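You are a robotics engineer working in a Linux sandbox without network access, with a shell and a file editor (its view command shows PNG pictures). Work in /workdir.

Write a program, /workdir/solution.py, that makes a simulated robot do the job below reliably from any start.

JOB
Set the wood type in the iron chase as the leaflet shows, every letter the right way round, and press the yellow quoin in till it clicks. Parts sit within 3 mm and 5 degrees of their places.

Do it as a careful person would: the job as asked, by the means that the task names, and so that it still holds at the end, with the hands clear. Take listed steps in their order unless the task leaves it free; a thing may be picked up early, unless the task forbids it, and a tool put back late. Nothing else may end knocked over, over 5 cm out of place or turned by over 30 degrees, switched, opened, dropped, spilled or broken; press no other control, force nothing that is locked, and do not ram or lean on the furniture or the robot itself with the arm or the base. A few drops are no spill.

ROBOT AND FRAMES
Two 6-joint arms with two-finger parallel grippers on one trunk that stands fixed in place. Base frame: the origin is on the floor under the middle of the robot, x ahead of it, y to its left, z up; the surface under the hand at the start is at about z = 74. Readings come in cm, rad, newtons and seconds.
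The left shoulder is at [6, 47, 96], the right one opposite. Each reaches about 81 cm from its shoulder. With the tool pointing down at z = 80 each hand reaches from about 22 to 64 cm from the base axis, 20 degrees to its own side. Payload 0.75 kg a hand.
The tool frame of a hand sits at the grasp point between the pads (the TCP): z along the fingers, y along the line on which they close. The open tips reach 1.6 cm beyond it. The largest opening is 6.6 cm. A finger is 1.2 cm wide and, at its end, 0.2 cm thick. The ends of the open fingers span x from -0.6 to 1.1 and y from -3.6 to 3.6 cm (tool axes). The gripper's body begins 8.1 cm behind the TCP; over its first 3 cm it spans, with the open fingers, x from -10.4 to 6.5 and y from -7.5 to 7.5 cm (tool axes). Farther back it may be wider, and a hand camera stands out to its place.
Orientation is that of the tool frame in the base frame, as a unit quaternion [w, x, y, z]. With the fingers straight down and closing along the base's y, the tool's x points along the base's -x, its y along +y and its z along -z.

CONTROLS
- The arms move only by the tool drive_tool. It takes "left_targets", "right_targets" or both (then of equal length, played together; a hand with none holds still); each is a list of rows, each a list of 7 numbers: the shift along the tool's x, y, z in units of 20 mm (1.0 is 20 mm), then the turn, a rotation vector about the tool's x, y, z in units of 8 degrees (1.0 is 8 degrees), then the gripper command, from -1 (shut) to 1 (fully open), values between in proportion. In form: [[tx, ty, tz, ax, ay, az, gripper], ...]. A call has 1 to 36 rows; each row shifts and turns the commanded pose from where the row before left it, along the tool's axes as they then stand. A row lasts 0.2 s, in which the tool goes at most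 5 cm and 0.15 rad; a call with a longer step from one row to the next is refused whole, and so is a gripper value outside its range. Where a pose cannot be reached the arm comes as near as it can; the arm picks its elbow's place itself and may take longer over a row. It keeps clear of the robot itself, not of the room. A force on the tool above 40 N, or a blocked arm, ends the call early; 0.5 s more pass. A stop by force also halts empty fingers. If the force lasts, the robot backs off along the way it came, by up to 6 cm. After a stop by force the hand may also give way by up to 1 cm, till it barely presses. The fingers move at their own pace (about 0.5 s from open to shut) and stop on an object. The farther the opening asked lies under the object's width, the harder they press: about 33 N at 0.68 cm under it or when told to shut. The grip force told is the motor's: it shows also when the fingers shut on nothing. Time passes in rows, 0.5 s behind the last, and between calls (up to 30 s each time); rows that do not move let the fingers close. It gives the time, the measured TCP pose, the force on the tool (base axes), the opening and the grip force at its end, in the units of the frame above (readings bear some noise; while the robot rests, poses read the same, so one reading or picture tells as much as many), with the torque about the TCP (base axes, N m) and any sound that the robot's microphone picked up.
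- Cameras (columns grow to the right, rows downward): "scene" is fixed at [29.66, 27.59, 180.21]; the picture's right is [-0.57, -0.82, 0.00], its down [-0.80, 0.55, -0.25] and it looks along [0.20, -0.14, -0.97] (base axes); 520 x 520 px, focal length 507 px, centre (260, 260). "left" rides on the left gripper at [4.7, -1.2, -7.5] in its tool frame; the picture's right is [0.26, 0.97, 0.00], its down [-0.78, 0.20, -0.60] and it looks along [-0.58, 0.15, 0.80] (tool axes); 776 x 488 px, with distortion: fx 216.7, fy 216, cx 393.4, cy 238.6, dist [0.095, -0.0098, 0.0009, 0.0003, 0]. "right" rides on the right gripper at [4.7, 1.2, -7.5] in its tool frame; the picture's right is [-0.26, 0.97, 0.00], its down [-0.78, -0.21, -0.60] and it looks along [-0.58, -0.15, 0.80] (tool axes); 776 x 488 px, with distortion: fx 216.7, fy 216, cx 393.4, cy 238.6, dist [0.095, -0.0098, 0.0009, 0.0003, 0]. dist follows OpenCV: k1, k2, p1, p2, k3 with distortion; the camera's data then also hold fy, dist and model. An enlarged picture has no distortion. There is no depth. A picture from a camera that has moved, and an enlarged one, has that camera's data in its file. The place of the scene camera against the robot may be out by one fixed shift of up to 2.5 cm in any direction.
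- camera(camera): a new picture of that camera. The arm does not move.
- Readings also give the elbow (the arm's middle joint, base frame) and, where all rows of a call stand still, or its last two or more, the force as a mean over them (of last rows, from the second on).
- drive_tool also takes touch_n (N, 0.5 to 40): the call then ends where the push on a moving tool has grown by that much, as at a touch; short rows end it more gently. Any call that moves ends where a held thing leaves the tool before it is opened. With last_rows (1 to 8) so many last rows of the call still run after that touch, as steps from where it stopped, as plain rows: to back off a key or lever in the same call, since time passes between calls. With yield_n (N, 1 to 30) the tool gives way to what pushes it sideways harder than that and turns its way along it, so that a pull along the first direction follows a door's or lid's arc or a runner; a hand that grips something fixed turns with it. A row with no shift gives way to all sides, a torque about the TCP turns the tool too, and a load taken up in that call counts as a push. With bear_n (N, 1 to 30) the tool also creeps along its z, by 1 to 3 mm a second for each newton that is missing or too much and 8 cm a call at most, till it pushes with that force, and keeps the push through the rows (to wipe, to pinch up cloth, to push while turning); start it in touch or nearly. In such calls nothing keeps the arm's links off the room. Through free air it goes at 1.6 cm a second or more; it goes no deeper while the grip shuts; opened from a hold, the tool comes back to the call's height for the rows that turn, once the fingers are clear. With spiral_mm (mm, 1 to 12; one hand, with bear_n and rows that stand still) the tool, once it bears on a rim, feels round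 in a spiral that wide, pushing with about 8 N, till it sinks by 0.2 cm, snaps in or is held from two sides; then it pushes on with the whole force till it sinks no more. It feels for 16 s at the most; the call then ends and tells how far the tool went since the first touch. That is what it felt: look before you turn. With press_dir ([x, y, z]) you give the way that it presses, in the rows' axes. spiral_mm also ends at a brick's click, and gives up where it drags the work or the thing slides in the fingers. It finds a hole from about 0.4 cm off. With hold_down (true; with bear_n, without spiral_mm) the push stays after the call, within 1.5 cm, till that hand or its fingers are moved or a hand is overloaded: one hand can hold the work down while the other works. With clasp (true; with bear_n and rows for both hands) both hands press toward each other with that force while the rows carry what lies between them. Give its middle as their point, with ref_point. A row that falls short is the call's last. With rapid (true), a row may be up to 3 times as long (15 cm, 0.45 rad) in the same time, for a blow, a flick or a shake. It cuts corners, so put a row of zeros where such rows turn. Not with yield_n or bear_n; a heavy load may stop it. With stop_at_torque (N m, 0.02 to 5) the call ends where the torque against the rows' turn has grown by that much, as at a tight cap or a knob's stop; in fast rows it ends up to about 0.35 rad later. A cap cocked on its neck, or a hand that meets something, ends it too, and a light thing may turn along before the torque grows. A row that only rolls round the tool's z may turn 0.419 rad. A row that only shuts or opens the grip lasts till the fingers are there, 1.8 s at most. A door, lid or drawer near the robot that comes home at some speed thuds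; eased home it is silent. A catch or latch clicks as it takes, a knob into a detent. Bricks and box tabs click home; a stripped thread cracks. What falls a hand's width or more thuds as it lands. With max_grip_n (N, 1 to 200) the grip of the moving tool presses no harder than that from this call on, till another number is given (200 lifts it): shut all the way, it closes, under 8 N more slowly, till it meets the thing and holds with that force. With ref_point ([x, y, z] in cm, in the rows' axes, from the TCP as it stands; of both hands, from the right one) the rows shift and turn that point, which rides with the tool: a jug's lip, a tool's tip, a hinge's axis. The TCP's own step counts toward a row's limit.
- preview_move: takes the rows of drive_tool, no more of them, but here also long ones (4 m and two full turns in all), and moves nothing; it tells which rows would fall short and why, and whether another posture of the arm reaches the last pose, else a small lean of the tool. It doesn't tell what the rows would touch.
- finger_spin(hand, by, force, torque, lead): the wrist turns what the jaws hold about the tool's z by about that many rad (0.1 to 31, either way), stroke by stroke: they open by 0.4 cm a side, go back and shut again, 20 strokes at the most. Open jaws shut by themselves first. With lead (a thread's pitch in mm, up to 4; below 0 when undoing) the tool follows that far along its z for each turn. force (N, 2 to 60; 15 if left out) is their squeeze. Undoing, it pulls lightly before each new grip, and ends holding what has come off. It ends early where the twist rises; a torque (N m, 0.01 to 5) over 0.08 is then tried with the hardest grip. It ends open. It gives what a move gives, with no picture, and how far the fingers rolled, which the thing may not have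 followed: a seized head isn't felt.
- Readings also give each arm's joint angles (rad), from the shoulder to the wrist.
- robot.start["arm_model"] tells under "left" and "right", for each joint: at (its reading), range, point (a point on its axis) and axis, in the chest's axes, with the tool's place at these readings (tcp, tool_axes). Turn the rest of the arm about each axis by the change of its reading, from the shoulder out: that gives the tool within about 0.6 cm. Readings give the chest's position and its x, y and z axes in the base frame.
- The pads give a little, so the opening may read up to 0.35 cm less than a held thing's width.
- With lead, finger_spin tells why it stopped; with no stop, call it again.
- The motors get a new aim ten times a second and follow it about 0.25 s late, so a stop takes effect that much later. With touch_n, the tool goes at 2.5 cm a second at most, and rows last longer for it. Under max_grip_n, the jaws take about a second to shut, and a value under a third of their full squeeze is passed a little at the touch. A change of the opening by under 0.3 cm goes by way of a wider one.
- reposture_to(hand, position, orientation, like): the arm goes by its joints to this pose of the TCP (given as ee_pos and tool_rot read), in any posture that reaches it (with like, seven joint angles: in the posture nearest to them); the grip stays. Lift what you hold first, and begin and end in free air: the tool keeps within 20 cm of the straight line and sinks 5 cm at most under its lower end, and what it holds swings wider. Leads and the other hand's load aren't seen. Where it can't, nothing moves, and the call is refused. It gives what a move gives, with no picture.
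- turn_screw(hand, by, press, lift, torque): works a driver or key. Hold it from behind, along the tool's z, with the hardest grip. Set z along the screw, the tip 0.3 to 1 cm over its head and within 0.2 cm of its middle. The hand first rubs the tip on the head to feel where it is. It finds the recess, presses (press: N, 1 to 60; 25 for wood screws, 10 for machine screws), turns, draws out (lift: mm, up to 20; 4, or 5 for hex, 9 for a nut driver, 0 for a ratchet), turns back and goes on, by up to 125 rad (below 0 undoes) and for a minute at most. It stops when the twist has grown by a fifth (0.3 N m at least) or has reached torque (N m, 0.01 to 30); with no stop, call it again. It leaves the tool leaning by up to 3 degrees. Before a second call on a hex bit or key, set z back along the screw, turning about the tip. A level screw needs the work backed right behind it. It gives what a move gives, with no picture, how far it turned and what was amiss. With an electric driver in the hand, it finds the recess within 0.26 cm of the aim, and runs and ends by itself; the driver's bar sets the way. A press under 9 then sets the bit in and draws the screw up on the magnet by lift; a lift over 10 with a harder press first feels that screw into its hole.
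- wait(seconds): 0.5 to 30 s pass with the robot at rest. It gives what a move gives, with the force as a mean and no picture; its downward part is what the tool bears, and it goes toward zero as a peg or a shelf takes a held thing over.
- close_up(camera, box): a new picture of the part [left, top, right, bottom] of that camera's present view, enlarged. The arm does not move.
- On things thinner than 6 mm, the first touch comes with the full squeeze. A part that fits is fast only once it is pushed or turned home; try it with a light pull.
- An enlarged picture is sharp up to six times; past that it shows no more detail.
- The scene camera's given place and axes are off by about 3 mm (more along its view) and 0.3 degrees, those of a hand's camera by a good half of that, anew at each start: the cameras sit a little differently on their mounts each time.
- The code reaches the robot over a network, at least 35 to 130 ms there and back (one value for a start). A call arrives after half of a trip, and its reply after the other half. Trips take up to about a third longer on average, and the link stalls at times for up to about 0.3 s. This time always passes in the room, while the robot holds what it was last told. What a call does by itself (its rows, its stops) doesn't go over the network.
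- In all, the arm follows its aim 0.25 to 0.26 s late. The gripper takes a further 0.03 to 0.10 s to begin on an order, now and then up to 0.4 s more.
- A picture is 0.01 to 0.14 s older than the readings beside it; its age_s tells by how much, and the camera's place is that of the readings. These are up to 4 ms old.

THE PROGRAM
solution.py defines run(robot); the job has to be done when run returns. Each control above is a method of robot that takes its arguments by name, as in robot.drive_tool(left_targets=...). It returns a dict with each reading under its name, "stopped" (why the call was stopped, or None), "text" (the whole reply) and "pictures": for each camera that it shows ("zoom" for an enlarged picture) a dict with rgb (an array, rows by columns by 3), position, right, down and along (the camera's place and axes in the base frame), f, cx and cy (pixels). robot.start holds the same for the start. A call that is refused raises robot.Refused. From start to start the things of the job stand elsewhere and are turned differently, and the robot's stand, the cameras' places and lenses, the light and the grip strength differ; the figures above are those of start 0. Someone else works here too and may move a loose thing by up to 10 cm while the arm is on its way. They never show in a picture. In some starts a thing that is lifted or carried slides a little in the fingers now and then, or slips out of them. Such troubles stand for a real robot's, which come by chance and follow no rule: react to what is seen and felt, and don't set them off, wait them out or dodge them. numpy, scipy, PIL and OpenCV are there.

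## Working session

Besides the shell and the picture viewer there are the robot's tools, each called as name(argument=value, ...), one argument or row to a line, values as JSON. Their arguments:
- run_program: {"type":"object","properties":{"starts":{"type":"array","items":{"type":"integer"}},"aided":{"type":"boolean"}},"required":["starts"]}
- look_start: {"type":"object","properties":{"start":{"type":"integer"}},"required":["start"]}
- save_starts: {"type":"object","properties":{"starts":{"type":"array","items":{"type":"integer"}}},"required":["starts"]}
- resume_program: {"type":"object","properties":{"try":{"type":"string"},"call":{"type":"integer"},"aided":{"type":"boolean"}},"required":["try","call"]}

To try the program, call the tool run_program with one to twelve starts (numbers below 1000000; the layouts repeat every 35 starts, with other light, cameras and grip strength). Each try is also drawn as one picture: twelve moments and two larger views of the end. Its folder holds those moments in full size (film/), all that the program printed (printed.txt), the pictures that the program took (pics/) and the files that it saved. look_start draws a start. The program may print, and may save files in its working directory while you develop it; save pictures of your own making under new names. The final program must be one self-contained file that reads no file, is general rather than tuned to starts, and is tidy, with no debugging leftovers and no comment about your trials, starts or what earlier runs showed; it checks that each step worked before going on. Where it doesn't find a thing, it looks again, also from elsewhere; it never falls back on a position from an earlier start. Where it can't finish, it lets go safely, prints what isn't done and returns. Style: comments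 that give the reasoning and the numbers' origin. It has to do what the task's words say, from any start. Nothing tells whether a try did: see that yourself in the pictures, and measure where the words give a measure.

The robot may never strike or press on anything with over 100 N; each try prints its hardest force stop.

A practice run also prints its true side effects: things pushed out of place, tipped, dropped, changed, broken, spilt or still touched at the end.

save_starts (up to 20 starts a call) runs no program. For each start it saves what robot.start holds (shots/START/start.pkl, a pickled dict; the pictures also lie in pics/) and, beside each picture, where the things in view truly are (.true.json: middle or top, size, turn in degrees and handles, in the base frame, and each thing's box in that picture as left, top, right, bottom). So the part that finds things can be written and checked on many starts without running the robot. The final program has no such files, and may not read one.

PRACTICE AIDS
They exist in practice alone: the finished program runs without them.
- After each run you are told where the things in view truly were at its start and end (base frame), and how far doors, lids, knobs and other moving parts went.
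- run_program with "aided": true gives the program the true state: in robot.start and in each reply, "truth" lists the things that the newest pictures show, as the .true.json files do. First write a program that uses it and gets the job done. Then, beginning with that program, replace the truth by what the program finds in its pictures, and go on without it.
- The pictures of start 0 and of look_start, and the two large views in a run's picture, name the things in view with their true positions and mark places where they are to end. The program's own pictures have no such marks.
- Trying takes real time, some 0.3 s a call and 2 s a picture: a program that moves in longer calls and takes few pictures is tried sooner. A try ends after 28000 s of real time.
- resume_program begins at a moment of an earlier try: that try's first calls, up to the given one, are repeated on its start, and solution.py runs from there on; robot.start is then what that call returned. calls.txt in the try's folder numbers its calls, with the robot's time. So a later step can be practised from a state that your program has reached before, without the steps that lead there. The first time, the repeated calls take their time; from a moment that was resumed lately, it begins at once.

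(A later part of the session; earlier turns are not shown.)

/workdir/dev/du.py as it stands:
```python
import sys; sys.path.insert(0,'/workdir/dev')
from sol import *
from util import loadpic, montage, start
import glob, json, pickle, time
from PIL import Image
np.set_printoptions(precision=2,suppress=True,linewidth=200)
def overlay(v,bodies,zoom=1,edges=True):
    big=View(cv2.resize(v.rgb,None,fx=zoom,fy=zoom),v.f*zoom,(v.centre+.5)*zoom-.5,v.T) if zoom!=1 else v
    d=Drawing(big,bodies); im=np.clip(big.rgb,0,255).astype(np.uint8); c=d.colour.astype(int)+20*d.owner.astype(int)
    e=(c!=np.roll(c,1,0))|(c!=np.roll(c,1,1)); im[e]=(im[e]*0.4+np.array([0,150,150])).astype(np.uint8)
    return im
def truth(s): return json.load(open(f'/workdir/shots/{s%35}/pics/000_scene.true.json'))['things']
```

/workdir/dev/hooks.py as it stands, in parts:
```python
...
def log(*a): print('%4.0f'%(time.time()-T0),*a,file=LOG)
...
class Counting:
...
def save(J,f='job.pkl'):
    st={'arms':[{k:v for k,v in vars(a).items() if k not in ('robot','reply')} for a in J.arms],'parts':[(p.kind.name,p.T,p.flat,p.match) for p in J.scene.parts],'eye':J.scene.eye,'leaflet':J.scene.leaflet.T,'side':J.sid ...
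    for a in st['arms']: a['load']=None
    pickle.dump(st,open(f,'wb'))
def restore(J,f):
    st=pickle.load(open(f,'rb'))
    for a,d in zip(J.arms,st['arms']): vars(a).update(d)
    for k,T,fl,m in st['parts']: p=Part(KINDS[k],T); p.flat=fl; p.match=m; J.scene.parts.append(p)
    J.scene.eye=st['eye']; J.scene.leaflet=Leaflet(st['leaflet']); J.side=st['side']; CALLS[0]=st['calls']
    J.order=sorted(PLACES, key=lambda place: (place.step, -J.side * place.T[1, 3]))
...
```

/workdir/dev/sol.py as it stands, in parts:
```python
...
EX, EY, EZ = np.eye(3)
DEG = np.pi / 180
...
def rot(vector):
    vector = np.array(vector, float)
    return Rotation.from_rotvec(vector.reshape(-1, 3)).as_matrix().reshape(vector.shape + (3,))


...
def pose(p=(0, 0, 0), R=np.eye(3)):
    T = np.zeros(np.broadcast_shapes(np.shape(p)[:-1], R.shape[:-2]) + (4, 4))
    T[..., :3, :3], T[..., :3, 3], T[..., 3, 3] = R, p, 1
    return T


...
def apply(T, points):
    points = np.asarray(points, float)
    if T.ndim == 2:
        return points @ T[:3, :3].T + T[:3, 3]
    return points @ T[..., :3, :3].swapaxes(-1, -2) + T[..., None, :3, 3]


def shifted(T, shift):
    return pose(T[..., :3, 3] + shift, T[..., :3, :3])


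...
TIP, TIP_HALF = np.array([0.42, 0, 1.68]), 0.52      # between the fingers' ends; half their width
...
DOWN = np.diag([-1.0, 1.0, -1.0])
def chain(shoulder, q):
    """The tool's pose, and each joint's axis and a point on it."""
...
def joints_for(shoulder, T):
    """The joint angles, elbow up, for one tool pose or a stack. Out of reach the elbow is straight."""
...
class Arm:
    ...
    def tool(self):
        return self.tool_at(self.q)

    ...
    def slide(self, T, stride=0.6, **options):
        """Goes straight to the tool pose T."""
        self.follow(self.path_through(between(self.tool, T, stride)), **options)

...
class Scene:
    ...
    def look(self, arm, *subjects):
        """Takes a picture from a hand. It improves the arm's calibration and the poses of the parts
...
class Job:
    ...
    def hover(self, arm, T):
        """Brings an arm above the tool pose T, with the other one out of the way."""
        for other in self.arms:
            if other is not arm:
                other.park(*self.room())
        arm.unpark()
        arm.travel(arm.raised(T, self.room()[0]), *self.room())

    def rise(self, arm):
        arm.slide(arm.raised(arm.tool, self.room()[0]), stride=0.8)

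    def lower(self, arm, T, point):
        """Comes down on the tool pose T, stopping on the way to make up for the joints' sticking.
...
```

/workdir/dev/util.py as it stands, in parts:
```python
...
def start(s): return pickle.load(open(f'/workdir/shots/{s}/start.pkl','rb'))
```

```bash
cd /workdir && cut -c1-170 runs/020_start14/log.txt
```

```text
   0 > fetch ('E', True) #69
   0   grasp cost 0.9 r w 3.4 tip [0.   0.   0.38] lean 20
   0 > take E(-14.84 -29.85 1.00 y-118.4 t0.0) #69
   0   grasp cost 0.9 r w 3.4 tip [0.   0.   0.38] lean 20
   8 look 1 r ok 0.97/197 corr [ 0.01 -0.02 -0.  ] [0.01 0.   0.02] sd 0.03 0.08 E(-14.81 -29.82 1.02 y-118.9 t5.5~) 0.91
   8   grasp cost 0.0 r w 3.4 tip [0.   0.   0.38] lean 15
  12   lower r lean 15 elbow 2.41 [ 0.08 -0.11  0.03]
  15   grip 0.00 gap 3.32
  19   seat [ 0.02 -0.   -0.01] [-0.6   1.18 -0.07] y -0.00
  19 look 2 r ok 1.00/110 corr [ 0. -0.  0.] [-0.    0.01  0.01] sd 0.02 0.06 E(-14.92 -29.87 5.09 y-118.0 t6.9~) 0.86
  19 > put E #76
  19   way True 2 [ 5.5  -1.8   1.52] [ 6.   -2.55  1.42]
  29   seat [ 0.05  0.   -0.  ] [ 0.64 -6.18  0.23] y 0.00
  29 look 3 r ok 0.93/470 corr [-0.02  0.01 -0.01] [ 0.01 -0.01 -0.01] sd 0.02 0.07 E(5.35 -2.10 4.08 y-0.9 t5.4~) 0.94
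  29   way True 2 [ 5.5  -2.05  1.52] [ 6.   -2.55  1.42]
  34   lower r lean 15 elbow 0.66 [ 0.02 -0.1  -0.1 ]
  36   slide [ 1.5 -1.5  0. ] [ 6.01 -2.52  1.35] miss [ 0.01  0.03 -0.07] [-1.06 -0.58  0.21]
  40   grip 4.47 gap 4.50
  42 look 4 r ok 0.91/506 corr [-0.    0.01  0.  ] [ 0.02 -0.    0.  ] sd 0.02 0.06 E(5.97 -2.49 1.30 y-0.1 t0.0) 0.97
  42 > fetch ('R', True) #85
  42   grasp cost 1.3 r w 3.4 tip [0.   0.   0.38] lean 20
  42 > take R(-10.14 -15.90 1.00 y-48.2 t0.0) #85
  42   grasp cost 1.3 r w 3.4 tip [0.   0.   0.38] lean 20
  52 look 5 r ok 0.94/326 corr [-0. -0.  0.] [0.01 0.   0.01] sd 0.02 0.05 R(-10.09 -15.93 1.00 y-47.9 t0.0) 0.99
  52   grasp cost 2.1 r w 3.4 tip [ 0.   -0.75  0.38] lean 20
  58   lower r lean 20 elbow 2.18 [-0.01  0.13 -0.04]
  60   grip 0.00 gap 3.29
  65   seat [ 0.08  0.05 -0.15] [-2.23 -0.85 -0.67] y 0.06
  65 look 6 r ok 0.95/323 corr [-0.  0.  0.] [ 0.01 -0.    0.  ] sd 0.02 0.05 R(-9.78 -15.87 5.23 y-48.4 t2.6~) 0.98
  65 > put R #93
  65   way True 2 [5.5  1.05 1.75] [6.   0.3  1.65]
  90   seat [-0.   -0.    0.02] [-0.06  0.47 -0.03] y 0.05
  90 look 7 r ok 0.99/476 corr [-0.  0.  0.] [ 0.01 -0.   -0.01] sd 0.02 0.05 R(5.50 0.89 4.07 y-0.6 t0.4~) 0.98
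  90   way True 2 [5.5  0.8  1.75] [6.   0.3  1.65]
  94   lower r lean 21 elbow 0.65 [-0.04 -0.01  0.09]
  97   slide [ 1.5 -1.5  0. ] [6.01 0.43 1.71] miss [0.01 0.13 0.06] [-0.84 -1.57  1.07]
 101   grip 4.44 gap 4.39
 105 look 8 r ok 1.00/364 corr [-0. -0. -0.] [ 0.01  0.   -0.  ] sd 0.02 0.05 R(5.97 0.49 1.30 y1.1 t0.0) 0.98
 105 > fetch ('R', True) #102
 105   grasp cost 1.1 l w 3.4 tip [0.   0.   0.29] lean 10
 105 > take R(-3.09 23.27 1.00 y-21.0 t0.0) #102
 105   grasp cost 1.1 l w 3.4 tip [0.   0.   0.29] lean 10
 123 look 9 l ok 0.98/249 corr [0.02 0.04 0.  ] [ 0.04  0.03 -0.  ] sd 0.03 0.09 R(-3.09 23.20 1.00 y-21.0 t0.0) 0.98
 123   grasp cost -0.2 l w 3.4 tip [0.   0.   0.29] lean 10
 126   lower l lean 10 elbow 1.88 [ 0.1   0.03 -0.02]
 127   grip 0.00 gap 3.29
 131   seat [-0.    0.   -0.05] [ 0.74 -1.49  0.47] y 0.00
 131 look 10 l ok 0.96/245 corr [0.   0.01 0.01] [-0.04  0.01 -0.  ] sd 0.02 0.08 R(-3.00 23.18 4.65 y-20.9 t1.6~) 0.96
 131 > put R #111
 131   way True 2 [5.5  4.05 1.75] [6.   3.3  1.65]
 137   seat [-0.03  0.01  0.07] [ 0.33  2.2  -0.5 ] y 0.01
 137 look 11 l ok 0.94/428 corr [-0.03  0.04  0.01] [-0.06  0.   -0.05] sd 0.03 0.07 R(5.25 3.89 4.75 y0.1 t2.1~) 0.92
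 137   way True 2 [5.5  4.05 1.52] [6.   3.3  1.42]
 142   lower l lean 9 elbow 0.82 [ 0.04 -0.03 -0.05]
 145   slide [ 1.5 -1.5  0. ] [6.19 2.92 1.56] miss [ 0.19 -0.38  0.14] [-0.63 -0.88 -0.17]
 148   grip 4.44 gap 4.48
 150 look 12 l ok 0.61/359 corr [-0.02  0.04  0.07] [ 0.02  0.   -0.01] sd 0.03 0.07 R(6.26 3.11 1.30 y-0.8 t0.0) 0.77
 150 > fetch ('Y', True) #120
 150   grasp cost 0.6 l w 3.4 tip [0.  0.  0.2] lean 0
 150 > take Y(8.22 28.18 1.00 y-18.1 t0.0) #120
 150   grasp cost 0.6 l w 3.4 tip [0.  0.  0.2] lean 0
 155 look 13 l ok 0.96/192 corr [-0.    0.01 -0.01] [-0.02  0.01 -0.01] sd 0.02 0.08 Y(8.23 28.14 1.00 y-18.1 t0.0) 0.96
 155   grasp cost -0.2 l w 3.4 tip [0.  0.  0.2] lean 0
 159   lower l lean 0 elbow 1.47 [-0.02 -0.12 -0.03]
 160   grip 0.00 gap 3.31
 163   seat [-0.08  0.02 -0.06] [0.09 0.61 0.24] y 0.02
 163 look 14 l ok 0.95/169 corr [0. 0. 0.] [-0. -0. -0.] sd 0.02 0.07 Y(8.81 27.98 5.27 y-18.4 t1.0~) 0.96
 163 > put Y #127
 163   way True 4 [5.55 6.95 2.9 ] [6.   6.45 1.42]
 168   seat [-0.   -0.01 -0.02] [-0.03 -0.33  0.19] y 0.01
 168 look 15 l NO 0.57/443 corr [0. 0. 0.] [0. 0. 0.] sd 0.02 0.06 Y(5.69 6.88 4.85 y-0.5 t0.5~) 0.94
 168   way True 4 [5.55 6.95 2.9 ] [6.   6.45 1.42]
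 170   lower l lean 0 elbow 0.75 [ 0.13 -0.01  0.  ]
 173   slide [-0.   -1.95 -0.  ] [5.78 6.11 3.23] miss [ 0.23 -0.34  0.33] [-1.17 -0.17  0.43]
 175   slide [-0.   -1.95 -1.  ] [5.7  6.12 2.66] miss [ 0.15 -0.33 -0.24] [-1.49 -0.19  0.53]
 179   slide [-0.  -1.5 -0. ] [6.12 6.14 2.04] miss [ 0.57 -0.31  0.62] [-1.73 -0.44  0.85]
 183   slide [-0.  -1.5 -1. ] [5.67 6.2  1.41] miss [ 0.12 -0.25 -0.01] [-1.08 -0.1   0.46]
 185   slide [ 1.5  -0.75  0.  ] [6.26 6.15 1.49] miss [ 0.26 -0.3   0.07] [-0.58 -1.06  0.14]
 188   grip 4.46 gap 4.48
 190 look 16 l ok 0.68/381 corr [0.   0.   0.02] [-0.09  0.07 -0.08] sd 0.02 0.06 Y(6.35 6.19 1.30 y-0.0 t0.0) 0.93
 190 > fetch ('strip', True) #139
 191   grasp cost 1.4 r w 1.7 tip [ 0.    0.   -0.13] lean 10
 191 > take st(-16.33 -18.12 0.58 y7.2 t0.0) #139
 191   grasp cost 1.4 r w 1.7 tip [ 0.    0.   -0.13] lean 10
 209 look 17 r ok 0.99/215 corr [-0.  0.  0.] [0.01 0.   0.  ] sd 0.02 0.05 st(-16.31 -18.17 0.58 y7.2 t0.0) 1.00
 209   grasp cost 0.1 r w 1.7 tip [ 0.    0.   -0.13] lean 10
 213   lower r lean 10 elbow 2.18 [-0.01  0.02  0.07]
 214   grip 0.00 gap 1.60
 218   seat [ 0.2   0.01 -0.09] [ 1.03  0.15 -0.15] y 0.01
 218 look 18 r ok 1.00/131 corr [ 0. -0.  0.] [ 0. -0. -0.] sd 0.02 0.05 st(-16.28 -17.94 4.56 y7.2 t0.9~) 1.00
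 218 > put strip #149
 219   way True 3 [1.45 0.5  2.04] [ 1.45 -0.1   0.99]
 225   seat [ 0.08  0.   -0.03] [-0.16 -0.24  0.02] y 0.01
 225 look 19 r ok 0.78/372 corr [-0.04 -0.01  0.04] [ 0.1  -0.04  0.04] sd 0.01 0.04 st(1.06 0.44 4.89 y0.4 t5.4~) 0.98
 225   way True 3 [1.95 0.5  2.04] [ 1.95 -0.1   0.99]
 230   lower r lean 16 elbow 0.89 [0.1  0.07 0.1 ]
 233   slide [-0.  -1.5 -0. ] [ 1.71 -0.16  1.7 ] miss [-0.24 -0.06 -0.35] [-0.34  0.16  0.86]
 235   slide [-0.  -1.5 -0. ] [ 1.64 -0.14  1.67] miss [-0.31 -0.04 -0.38] [-0.73 -0.09  0.82]
 241   slide [-0.   -1.05 -0.  ] [ 1.72 -0.15  1.15] miss [-0.23 -0.05  0.15] [-0.38 -0.09  0.67]
 244   grip 2.75 gap 2.78
 247 look 20 r ok 0.77/339 corr [-0.03 -0.01  0.03] [ 0.11 -0.03  0.04] sd 0.01 0.04 st(1.64 -0.22 1.20 y0.4 t1.0~) 0.97
 247 > push ('st(1.64 -0.22 1.20 y0.4 t1.0~)', np.float64(0.7423680997874701)) #160
 255   lower r lean 12 elbow 0.84 [-0.27 -0.27 -0.29]
 258   slide [0. 0. 0.] [ 2.08 -0.04  0.52] miss [-0.3   0.03 -0.16] [-0.14  0.24  0.14]
 259   slide [3. 0. 0.] [2.74 0.09 0.78] miss [0.36 0.15 0.1 ] [-0.23 -1.46  0.71]
 261   slide [0. 0. 0.] [ 2.04 -0.05  0.4 ] miss [ 0.01  0.01 -0.29] [0.04 0.09 0.07]
 264 look 21 r ok 0.73/298 corr [-0.04  0.01  0.03] [0.12 0.02 0.03] sd 0.02 0.05 st(3.54 -0.22 1.21 y-0.6 t1.4~) 0.98
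 280 survey 19 missing [] st(-14.45 26.33 0.57 y172.5 t0.0):94/0 st(3.54 -0.22 1.21 y-0.6 t1.4~):95/0 qu(-16.53 -0.01 0.55 y-0.1 t0.0):84/0 Y(6.35 6.19 1.30 y-0.0 t0.0):8
```

View /workdir/runs/020_start14/film.png

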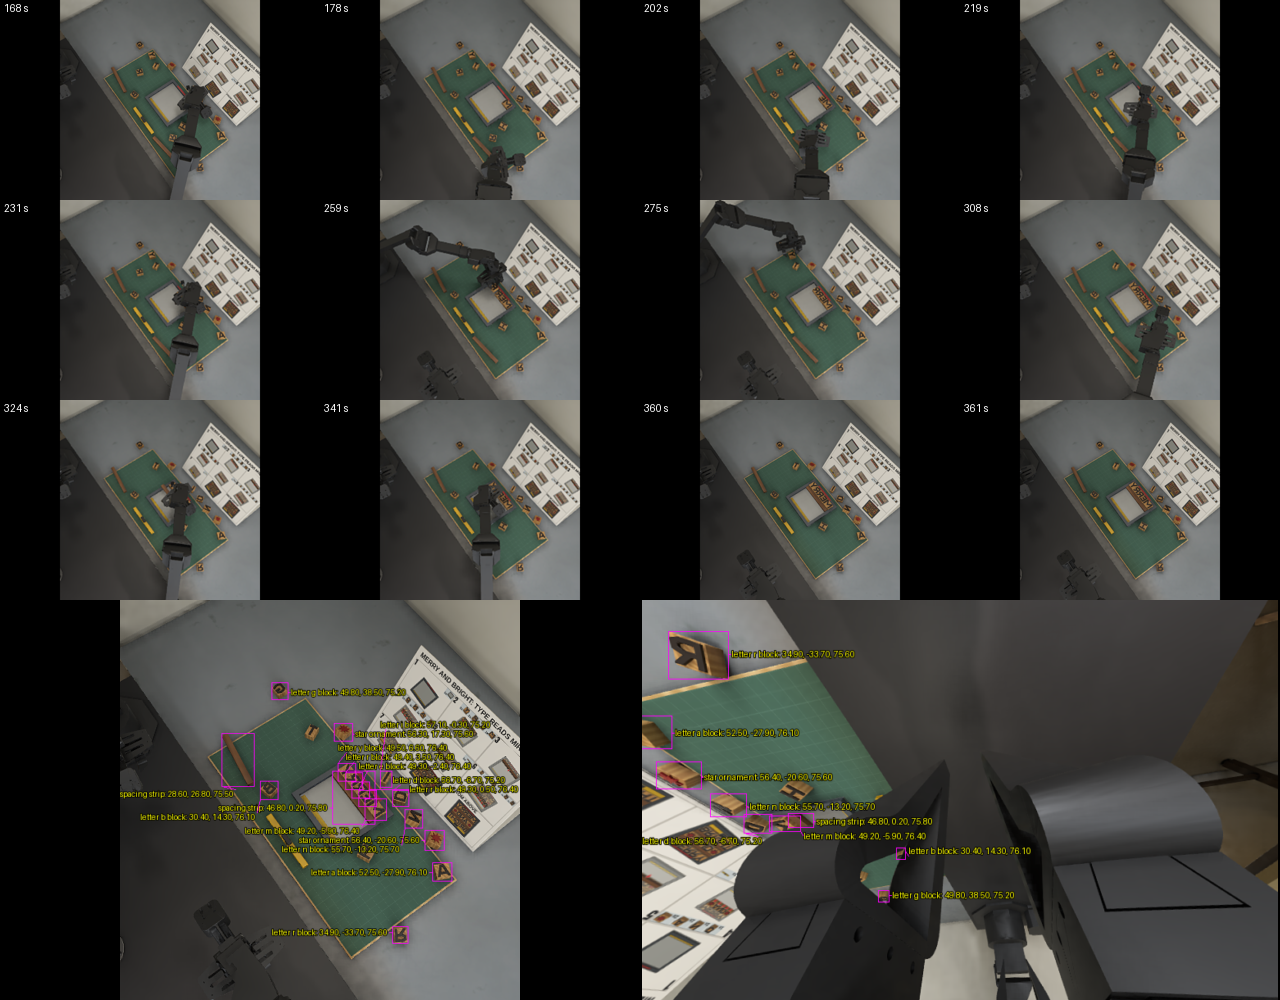

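```bash
cd /workdir && python -c "
import sys; sys.path.insert(0,'dev')
from PIL import Image
ims=[Image.open('runs/020_start14/ov/%03d.jpg'%k) for k in (11,15)]
print(ims[0].size)
W=Image.new('RGB',(ims[0].width*2,ims[0].height)); [W.paste(im,(k*im.width,0)) for k,im in enumerate(ims)]; W.save('pics/t.png')"; grep -n "#11[6-9]\|#12[0]" runs/020_start14/joints.txt | cut -c1-220; python -c "
import pickle,numpy as np
np.set_printoptions(precision=1,suppress=True)
D=pickle.load(open('/workdir/runs/020_start14/moves.pkl','rb'))
for d in D:
    if d[7] or not d[1]: print(d[0],d[1],d[2],np.array(d[8]))
" | head -60
```

```text
(776, 487)
30:#116 l c q [-0.74  1.08  0.72 -0.13  1.22 -2.3 ] d [ -4  50 -98   2  48 -10] res [ -3  -1  -1   2 -16   2] q-aim [ 3 16 24  3 29 10] sag [ 0 23  7 -1  2  3] w [ 6 10 11  1  2  5]
31:#117 l c q [-0.74  1.08  0.72 -0.12  1.21 -2.3 ] d [0 0 0 0 0 0] res [ 0 -2  4  2 -4  5] q-aim [ 0 22 13  1  7  8] sag [ 0 23  7 -1  2  3] w [ 6 10 11  1  2  5]
32:#119 l F q [-0.74  1.06  0.7  -0.12  1.24 -2.3 ] d [  0 -28 -16   2  43  -6] res [-1  7  2  0 -7 -2] q-aim [-1 40 19 -2 -6  5] sag [ 0 27  8 -1 -3  1] w [ 6 13 11  1  3  5]
right True [0. 0. 0.] [-1.3 -0.1 -2.5]
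right True [0. 0. 0.] [-7.7 -6.7  1. ]
right True [0. 0. 0.] [-8.7 -8.7  1.2]
right True [0. 0. 0.] [-6.2 -6.2  1.2]
right False [ 1.5 -1.5  0. ] [-12.9  -6.7   2.1]
right False [ 0.3 -0.3  0. ] [-9.  -7.   0.9]
right True [0. 0. 0.] [-0.8 -1.2 -3.2]
right True [0. 0. 0.] [-7.6 -7.7 -0.3]
right True [0. 0. 0.] [-1.1 -0.3  2. ]
right False [ 1.5 -1.5  0. ] [-11.2  -4.    3. ]
right False [ 0.3 -0.3  0. ] [4.5 5.6 0.1]
left True [0. 0. 0.] [-0.4  0.3 -3.4]
left True [0. 0. 0.] [-7.5  7.2  0.6]
left True [0. 0. 0.] [-6.6  6.7  0.7]
left True [0. 0. 0.] [ 1.1 -0.7  1.7]
left False [ 1.5 -1.5  0. ] [-16.7  16.3   3.2]
left False [ 0.3 -0.3  0. ] [ 1.7 -0.6  2.1]
left True [0. 0. 0.] [-0.8  0.  -2.3]
left True [0. 0. 0.] [-5.5  5.5 -0.2]
left True [0. 0. 0.] [ 0.4 -1.   1.7]
left False [-0. -2. -0.] [-10.4  14.2   1.8]
left False [-0. -2. -1.] [2.3 0.9 2.3]
left False [-0.  -1.5 -0. ] [-3.1  6.7  2.1]
left False [-0.  -1.5 -1. ] [-2.4  4.6  4.6]
left False [ 1.5 -0.8  0. ] [-15.3  13.3   0.7]
left False [ 0.3 -0.2  0. ] [ 3.5 -4.5  2.9]
right True [0. 0. 0.] [ 0.7  0.1 -3.2]
right True [0. 0. 0.] [-6.6 -6.6  0.9]
right True [0. 0. 0.] [-6.9 -6.5  0.8]
right True [0. 0. 0.] [-0.7  0.5  1.3]
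right False [-0.  -1.5 -0. ] [ 6.9 12.5 -0.9]
right False [-0.  -1.5 -0. ] [ 2.1  6.9 -2.8]
right False [-0. -1. -0.] [-7.3 -5.7  2.7]
right False [-0.  -0.2 -0. ] [-1.4 -1.5 -0.6]
right False [0. 0. 0.] [-5.2 -6.2  0.4]
right False [3. 0. 0.] [-10.6  -5.5   2. ]
right False [0. 0. 0.] [ 6.9 10.3 -1.9]
```

View /workdir/pics/t.png

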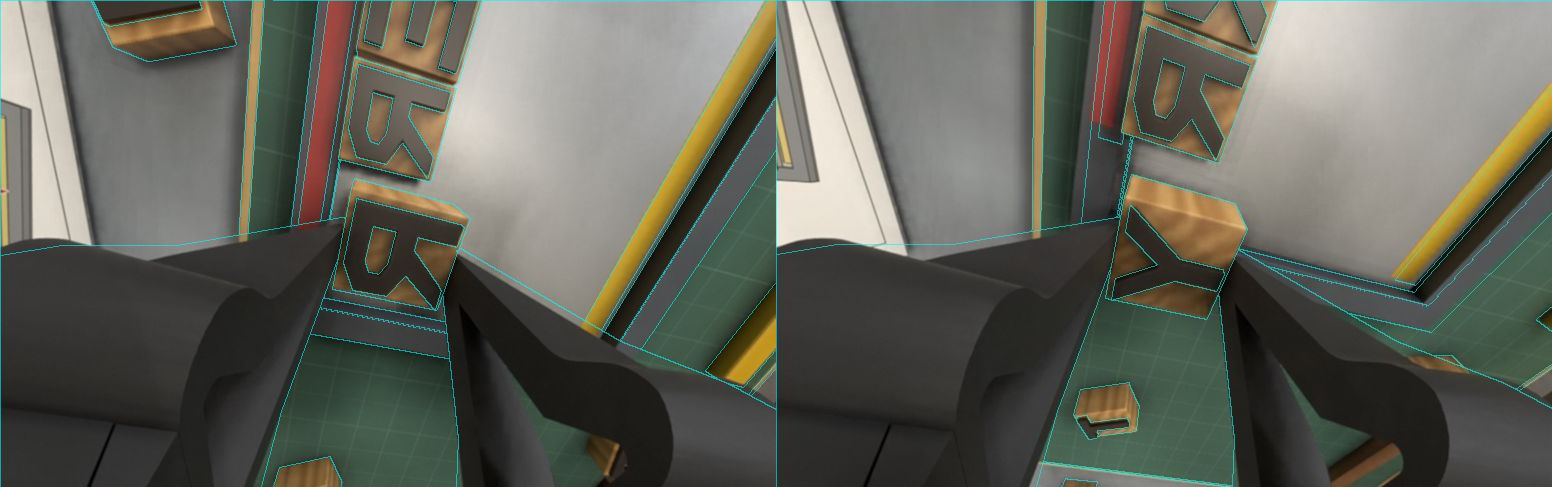

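```bash
cd /workdir && grep " c q" runs/020_start14/joints.txt | cut -c1-220
```

```text
#81 r c q [ 0.75  1.13  0.63  0.18  1.23 -0.93] d [-10   5  -9  -1   6 -14] res [  7  11 -22 -23  15  11] q-aim [27 17  5 17 16 12] sag [-1 14 17 -2 -2 -4] w [5 8 9 2 3 4]
#82 r c q [ 0.75  1.13  0.63  0.17  1.24 -0.93] d [0 0 0 0 0 0] res [ 2 -2 -2 -3  3  2] q-aim [ 4 12 16  4  3 -2] sag [-1 14 17 -2 -2 -4] w [5 8 9 2 3 4]
#98 r c q [0.74 1.14 0.63 0.28 1.19 2.14] d [-12  10 -14   1   9  -9] res [ 10  -3  -1 -28  -6  -5] q-aim [30 10  7 16  8  0] sag [-2 23  5  4  6  0] w [ 5 10  3  5  1  6]
#99 r c q [0.74 1.14 0.63 0.27 1.19 2.15] d [0 0 0 0 0 0] res [ 3  2 -2 -7 -1  3] q-aim [ 4 25  3  5  6  3] sag [-2 23  5  4  6  0] w [ 5 10  3  5  1  6]
#116 l c q [-0.74  1.08  0.72 -0.13  1.22 -2.3 ] d [ -4  50 -98   2  48 -10] res [ -3  -1  -1   2 -16   2] q-aim [ 3 16 24  3 29 10] sag [ 0 23  7 -1  2  3] w [ 6 10 11  1  2  5]
#117 l c q [-0.74  1.08  0.72 -0.12  1.21 -2.3 ] d [0 0 0 0 0 0] res [ 0 -2  4  2 -4  5] q-aim [ 0 22 13  1  7  8] sag [ 0 23  7 -1  2  3] w [ 6 10 11  1  2  5]
#131 l c q [-0.76  1.05  0.71  0.    1.35 -2.37] d [ -9  15 -31   3  15  -4] res [  3  -1  -9 -13  -6  -2] q-aim [21 21  6 15 24  9] sag [ 3 31 -1 -1  6  7] w [ 5 13 11  1  4  4]
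#132 l c q [-0.76  1.05  0.74 -0.    1.33 -2.37] d [-3  1  9 13  6  2] res [  4  -4  16 -17 -32  -2] q-aim [22 11  4 11 -2  1] sag [ 3 31 -1 -1  6  7] w [ 5 13 11  1  4  4]
#133 l c q [-0.75  1.07  0.72 -0.    1.32 -2.37] d [-4 24 -5 17  2  2] res [  9  -5 -10 -17 -11  -2] q-aim [25 16  3  4 18  5] sag [ 3 31 -1 -1  6  7] w [ 5 13 11  1  4  4]
#134 l c q [-0.76  1.07  0.74  0.    1.31 -2.37] d [-9  5 10 17 11  2] res [  3  -3   7 -13 -18  -2] q-aim [19 11 -6  8  6  0] sag [ 3 31 -1 -1  6  7] w [ 5 13 11  1  4  4]
#135 l c q [-0.76  1.09  0.7   0.02  1.33 -2.37] d [  2  25 -50  13  39   8] res [ -3  -4   6   5 -22  -6] q-aim [-8 19 22 -6 14 -3] sag [ 3 31 -1 -1  6  7] w [ 5 13 11  1  4  4]
#136 l c q [-0.76  1.09  0.7   0.02  1.32 -2.37] d [0 0 0 0 0 0] res [-1 -1  5  2 -6  1] q-aim [ 1 31  5 -1  7  8] sag [ 3 31 -1 -1  6  7] w [ 5 13 11  1  4  4]
#154 r c q [0.81 0.99 0.94 0.21 1.04 2.22] d [ -7 -22  48   5 -21 -16] res [  2   4   2   0   2 -13] q-aim [12 29 -3 17 -9 -7] sag [-2 20  8 -2  7  3] w [4 7 9 2 2 4]
#155 r c q [0.81 0.99 0.94 0.2  1.04 2.23] d [-2 -4 -2  0 -2 13] res [  6   4   2 -10   3  -5] q-aim [ 16  29   6   9 -10  -6] sag [-2 20  8 -2  7  3] w [4 7 9 2 2 4]
#156 r c q [0.84 1.07 0.78 0.1  1.18 2.31] d [  20   85 -165  -87  138   84] res [ 4 -7  9 -5  3 -6] q-aim [ 3  4 23  9 -7 -8] sag [-2 20  8 -2  7  3] w [4 7 9 2 2 4]
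#157 r c q [0.84 1.07 0.78 0.1  1.19 2.31] d [0 0 0 0 0 0] res [ 0  2 -4  0  6  1] q-aim [ 0 22  3  1 10  4] sag [-2 20  8 -2  7  3] w [4 7 9 2 2 4]
#165 r c q [ 0.93  1.13  0.68 -0.19  1.25  2.49] d [ -32   82 -172    6   68  -41] res [ 4 -3 11  2 -4  1] q-aim [ 6  5 32  0 -5  6] sag [-3 20 17  0  0  0] w [ 5 12  3  2  1  4]
#166 r c q [ 0.93  1.14  0.66 -0.21  1.24  2.49] d [ -4   3 -11  -2   4  -1] res [  4   3  -5 -24 -10  -1] q-aim [24 16 22 26 24 -2] sag [-3 20 17  0  0  0] w [ 5 12  3  2  1  4]
#167 r c q [ 0.93  1.12  0.69 -0.19  1.23  2.5 ] d [  1 -18  35  22  -4   9] res [-1  6 -3  2 -3 -2] q-aim [-3 38 11  0 -3 -6] sag [-3 20 17  0  0  0] w [ 5 12  3  2  1  4]
```

```bash
cd /workdir && cat > dev/x3.py <<'E'
from hooks import *
def run(robot):
    C=Counting(robot); C.start=start(0)
    J=Job(C); restore(J,'/workdir/runs/015_start14/st/69.pkl')
    a=J.arms[1]; a.opening=0; out=[]
    for tip,d in (((-3,-7.6,0.75),-EY),((0,7.6,0.75),EY),((7.0,3,0.75),EX)):
        T=pose(tip,rot(EZ*0.8)@rot(-EY*25*DEG)@rot(EZ*(-0.8+(np.pi/2 if d[0] else 0)))@DOWN)@pose(-TIP)
        J.hover(a,T); J.scene.look(a); J.lower(a,T,TIP)
        for f in (0.5,1,1.5,2,2.5,3,4,5,6):
            a.slide(shifted(T,0.6*d),force=f*d,free=False)
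            r=a.reply; aim=joints_for(a.shoulder,a.ordered); tool,axes,pts=chain(a.shoulder,a.q)
            F,M=np.array(r['right_wrist_force']),np.array(r['right_ft_torque'])
            tau=np.cross(axes,(tool[:3,3]-pts)/100)@F+axes@M
            out.append((a.q-aim,tau))
            log(f,apply(a.tool,TIP),np.round((a.q-aim)*1000),tau,F)
            if (apply(a.tool,TIP)-tip)@d>1.0: break
        a.slide(T,free=False); J.rise(a)
    pickle.dump(out,open('/workdir/dev/tau.pkl','wb'))
    D=np.array([o[0] for o in out]); Tq=np.array([o[1] for o in out])
    for j in range(6): log(j,np.polyfit(D[:,j],Tq[:,j],1))
E
echo x3 > dev/which
```

```text
(no output)
```

resume_program(
  try="015_start14",
  call=69,
)

```text
start 14: the program ran to its end; ended at 223 s after 37 calls; force stops 0; side effects: none; picture: runs/021_start14/film.png
truly, at the start (base frame, cm): letter m block middle [42.7, -23.7, 76.1], turned -93.0 degrees; letter e block middle [28.2, -29.3, 76.1], turned 152.0 degrees; letter r block middle [39.9, 23.7, 76.1], turned -111.0 degrees; letter r block middle [32.9, -15.4, 76.1], turned -138.0 degrees; letter y block middle [51.2, 28.6, 76.1], turned -109.0 degrees; spacing strip middle [28.6, 26.8, 75.5], turned -98.0 degrees; star ornament middle [56.4, -20.6, 75.6], turned -59.0 degrees; letter a block middle [52.5, -27.9, 76.1], turned -26.0 degrees; letter n block middle [55.7, -13.2, 75.7], turned 34.0 degrees; letter d block middle [56.7, -6.7, 75.2], turned -144.0 degrees; star ornament middle [56.2, 17.2, 75.6], turned -166.0 degrees; spacing strip middle [26.7, -17.6, 75.5], turned -83.0 degrees; letter b block middle [30.4, 14.3, 76.1], turned 15.0 degrees; letter r block middle [34.9, -33.7, 75.6], turned 148.0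 degrees; letter i block middle [57.1, -0.3, 75.2], turned -67.0 degrees; letter g block middle [49.8, 38.5, 75.2], turned 2.0 degrees
truly, at the end (base frame, cm): letter m block middle [49.5, -6.0, 76.4], turned -91.0 degrees; letter e block middle [28.2, -29.3, 76.1], turned 152.0 degrees; letter r block middle [39.9, 23.7, 76.1], turned -111.0 degrees; letter y block middle [51.2, 28.6, 76.1], turned -109.0 degrees; spacing strip middle [28.6, 26.8, 75.5], turned -98.0 degrees; star ornament middle [56.4, -20.6, 75.6], turned -59.0 degrees; letter a block middle [52.5, -27.9, 76.1], turned -26.0 degrees; letter n block middle [55.7, -13.2, 75.7], turned 34.0 degrees; letter d block middle [56.7, -6.7, 75.2], turned -144.0 degrees; star ornament middle [56.3, 17.3, 75.6], turned -166.0 degrees; spacing strip middle [26.7, -17.6, 75.5], turned -83.0 degrees; letter b block middle [30.4, 14.3, 76.1], turned 15.0 degrees; letter r block middle [34.9, -33.7, 75.6], turned 148.0 degrees; letter i block middle [57.1, -0.3, 75.2], turned -67.0 degrees; letter g block middle [49.8, 38.5, 75.2], turned 2.0 degrees; letter h block middle [40.4, -13.6, 76.1], turned -156.0 degrees
```

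```bash
cd /workdir && grep -v slide runs/021_start14/log.txt | cut -c1-200
```

```text
   4 look 1 r ok 0.95/377 corr [0.01 0.   0.  ] [-0.    0.01  0.01] sd 0.02 0.05
   7   lower r lean 25 elbow 1.72 [0.1  0.03 0.1 ]
   8 0.5 [-3.12 -7.69  1.  ] [ 12.  28. -12.   8.  -0.  -4.] [ 1.29 -0.81 -3.26  0.15 -1.71  0.02] [ 4.3  8.8 -2.1]
   9 1 [-3.13 -7.7   1.01] [ 14.  13. -12.  18. -13. -20.] [ 1.04 -2.24 -4.3   0.14 -2.04  0.04] [5.2 9.1 0.4]
  11 1.5 [-3.12 -7.72  1.02] [ 15.   0. -14.  25. -22. -23.] [ 1.18 -2.97 -4.84  0.17 -2.3   0.06] [5.1 9.5 1.5]
  12 2 [-3.12 -7.74  1.02] [ 19.  -1. -16.  11. -27.  -8.] [ 1.33 -4.5  -6.09  0.18 -2.79  0.07] [ 5.7 10.6  3.9]
  13 2.5 [-3.16 -7.78  1.04] [ 23.  -3. -17.  -1. -33.  12.] [ 1.86 -4.72 -6.28  0.3  -2.9   0.15] [ 4.9 11.5  4.2]
  14 3 [-3.21 -7.91  1.04] [ 23.  -5. -19.  11. -32.  -1.] [ 1.94 -4.86 -6.39  0.34 -2.96  0.15] [ 4.8 11.6  4.4]
  15 4 [-3.31 -8.12  1.08] [ 27. -10. -25.  15. -29. -10.] [ 2.67 -6.33 -7.34  0.45 -3.26  0.13] [ 4.1 12.8  7.2]
  16 5 [-3.4  -8.27  1.09] [ 31. -14. -29.  15. -33.  -4.] [ 2.54 -6.91 -8.46  0.47 -3.8   0.19] [ 5.9 14.7  7.3]
  18 6 [-3.49 -8.54  1.11] [ 35. -20. -30.  15. -38.  -4.] [ 2.8  -7.81 -9.12  0.49 -3.91  0.19] [ 6.  15.6  9.2]
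  22 look 2 r NO 0.56/224 corr [0. 0. 0.] [0. 0. 0.] sd 0.03 0.07
  24   lower r lean 25 elbow 0.82 [-0.04  0.    0.81]
  25 0.5 [0.43 8.58 1.61] [-11.  -9.  -1.  -3.  15.  -2.] [-0.66 -6.14 -1.32 -0.2   1.42  0.01] [ -6.3 -11.   12.9]
  27 1 [0.56 8.93 1.62] [-12.  -4.  -5.  -3.   5.  -2.] [-0.93 -5.34 -1.53 -0.28  0.75 -0.03] [-4.  -8.5 10.4]
  35 look 3 r NO 0.32/236 corr [0. 0. 0.] [0. 0. 0.] sd 0.03 0.07
  38   lower r lean 25 elbow 0.73 [0.   0.04 0.05]
  38 0.5 [7.31 2.98 0.58] [11.  8. 22.  7. 12. -1.] [ 0.6  -0.38  1.37  0.2   1.66  0.09] [-7.2 -6.6  3.6]
  40 1 [7.32 2.99 0.56] [15. 13. 14. 10. 26. -6.] [ 1.88 -1.09  1.    0.39  1.65  0.03] [-8.6 -5.3  4.8]
  41 1.5 [7.33 3.02 0.57] [19. 50. 14. 11. 31.  9.] [1.96 5.08 3.83 0.76 1.66 0.21] [-6.7 -2.8 -5.7]
  42 2 [7.43 3.12 0.66] [23. 51. 13. 16. 33.  3.] [2.49 4.43 3.04 0.76 1.21 0.12] [-5.   0.2 -5.4]
  43 2.5 [7.45 3.14 0.69] [26. 53. 11. 20. 40. -4.] [2.59 5.54 4.52 0.88 2.22 0.19] [-9.2 -4.2 -5.5]
  45 3 [7.64 3.43 0.88] [32. 53. 11. 18. 28. -2.] [3.33 3.27 1.86 0.88 0.52 0.  ] [-3.4  3.6 -4.6]
  46 4 [7.8  3.57 1.04] [42. 55. 14. 16. 31.  5.] [3.68 4.06 2.86 1.02 1.16 0.07] [-6.4  1.1 -4.8]
  48 5 [8.25 3.79 1.34] [49. 58. 10. 12. 26.  5.] [4.58 3.57 3.05 1.2  1.5  0.03] [-9.7 -0.8 -3.3]
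  50 0 [87.4  0.1]
  50 1 [159.5   -4.15]
  50 2 [261.06  -1.01]
  50 3 [27.93  0.11]
  50 4 [76.86 -0.71]
  50 5 [2.14 0.1 ]
```

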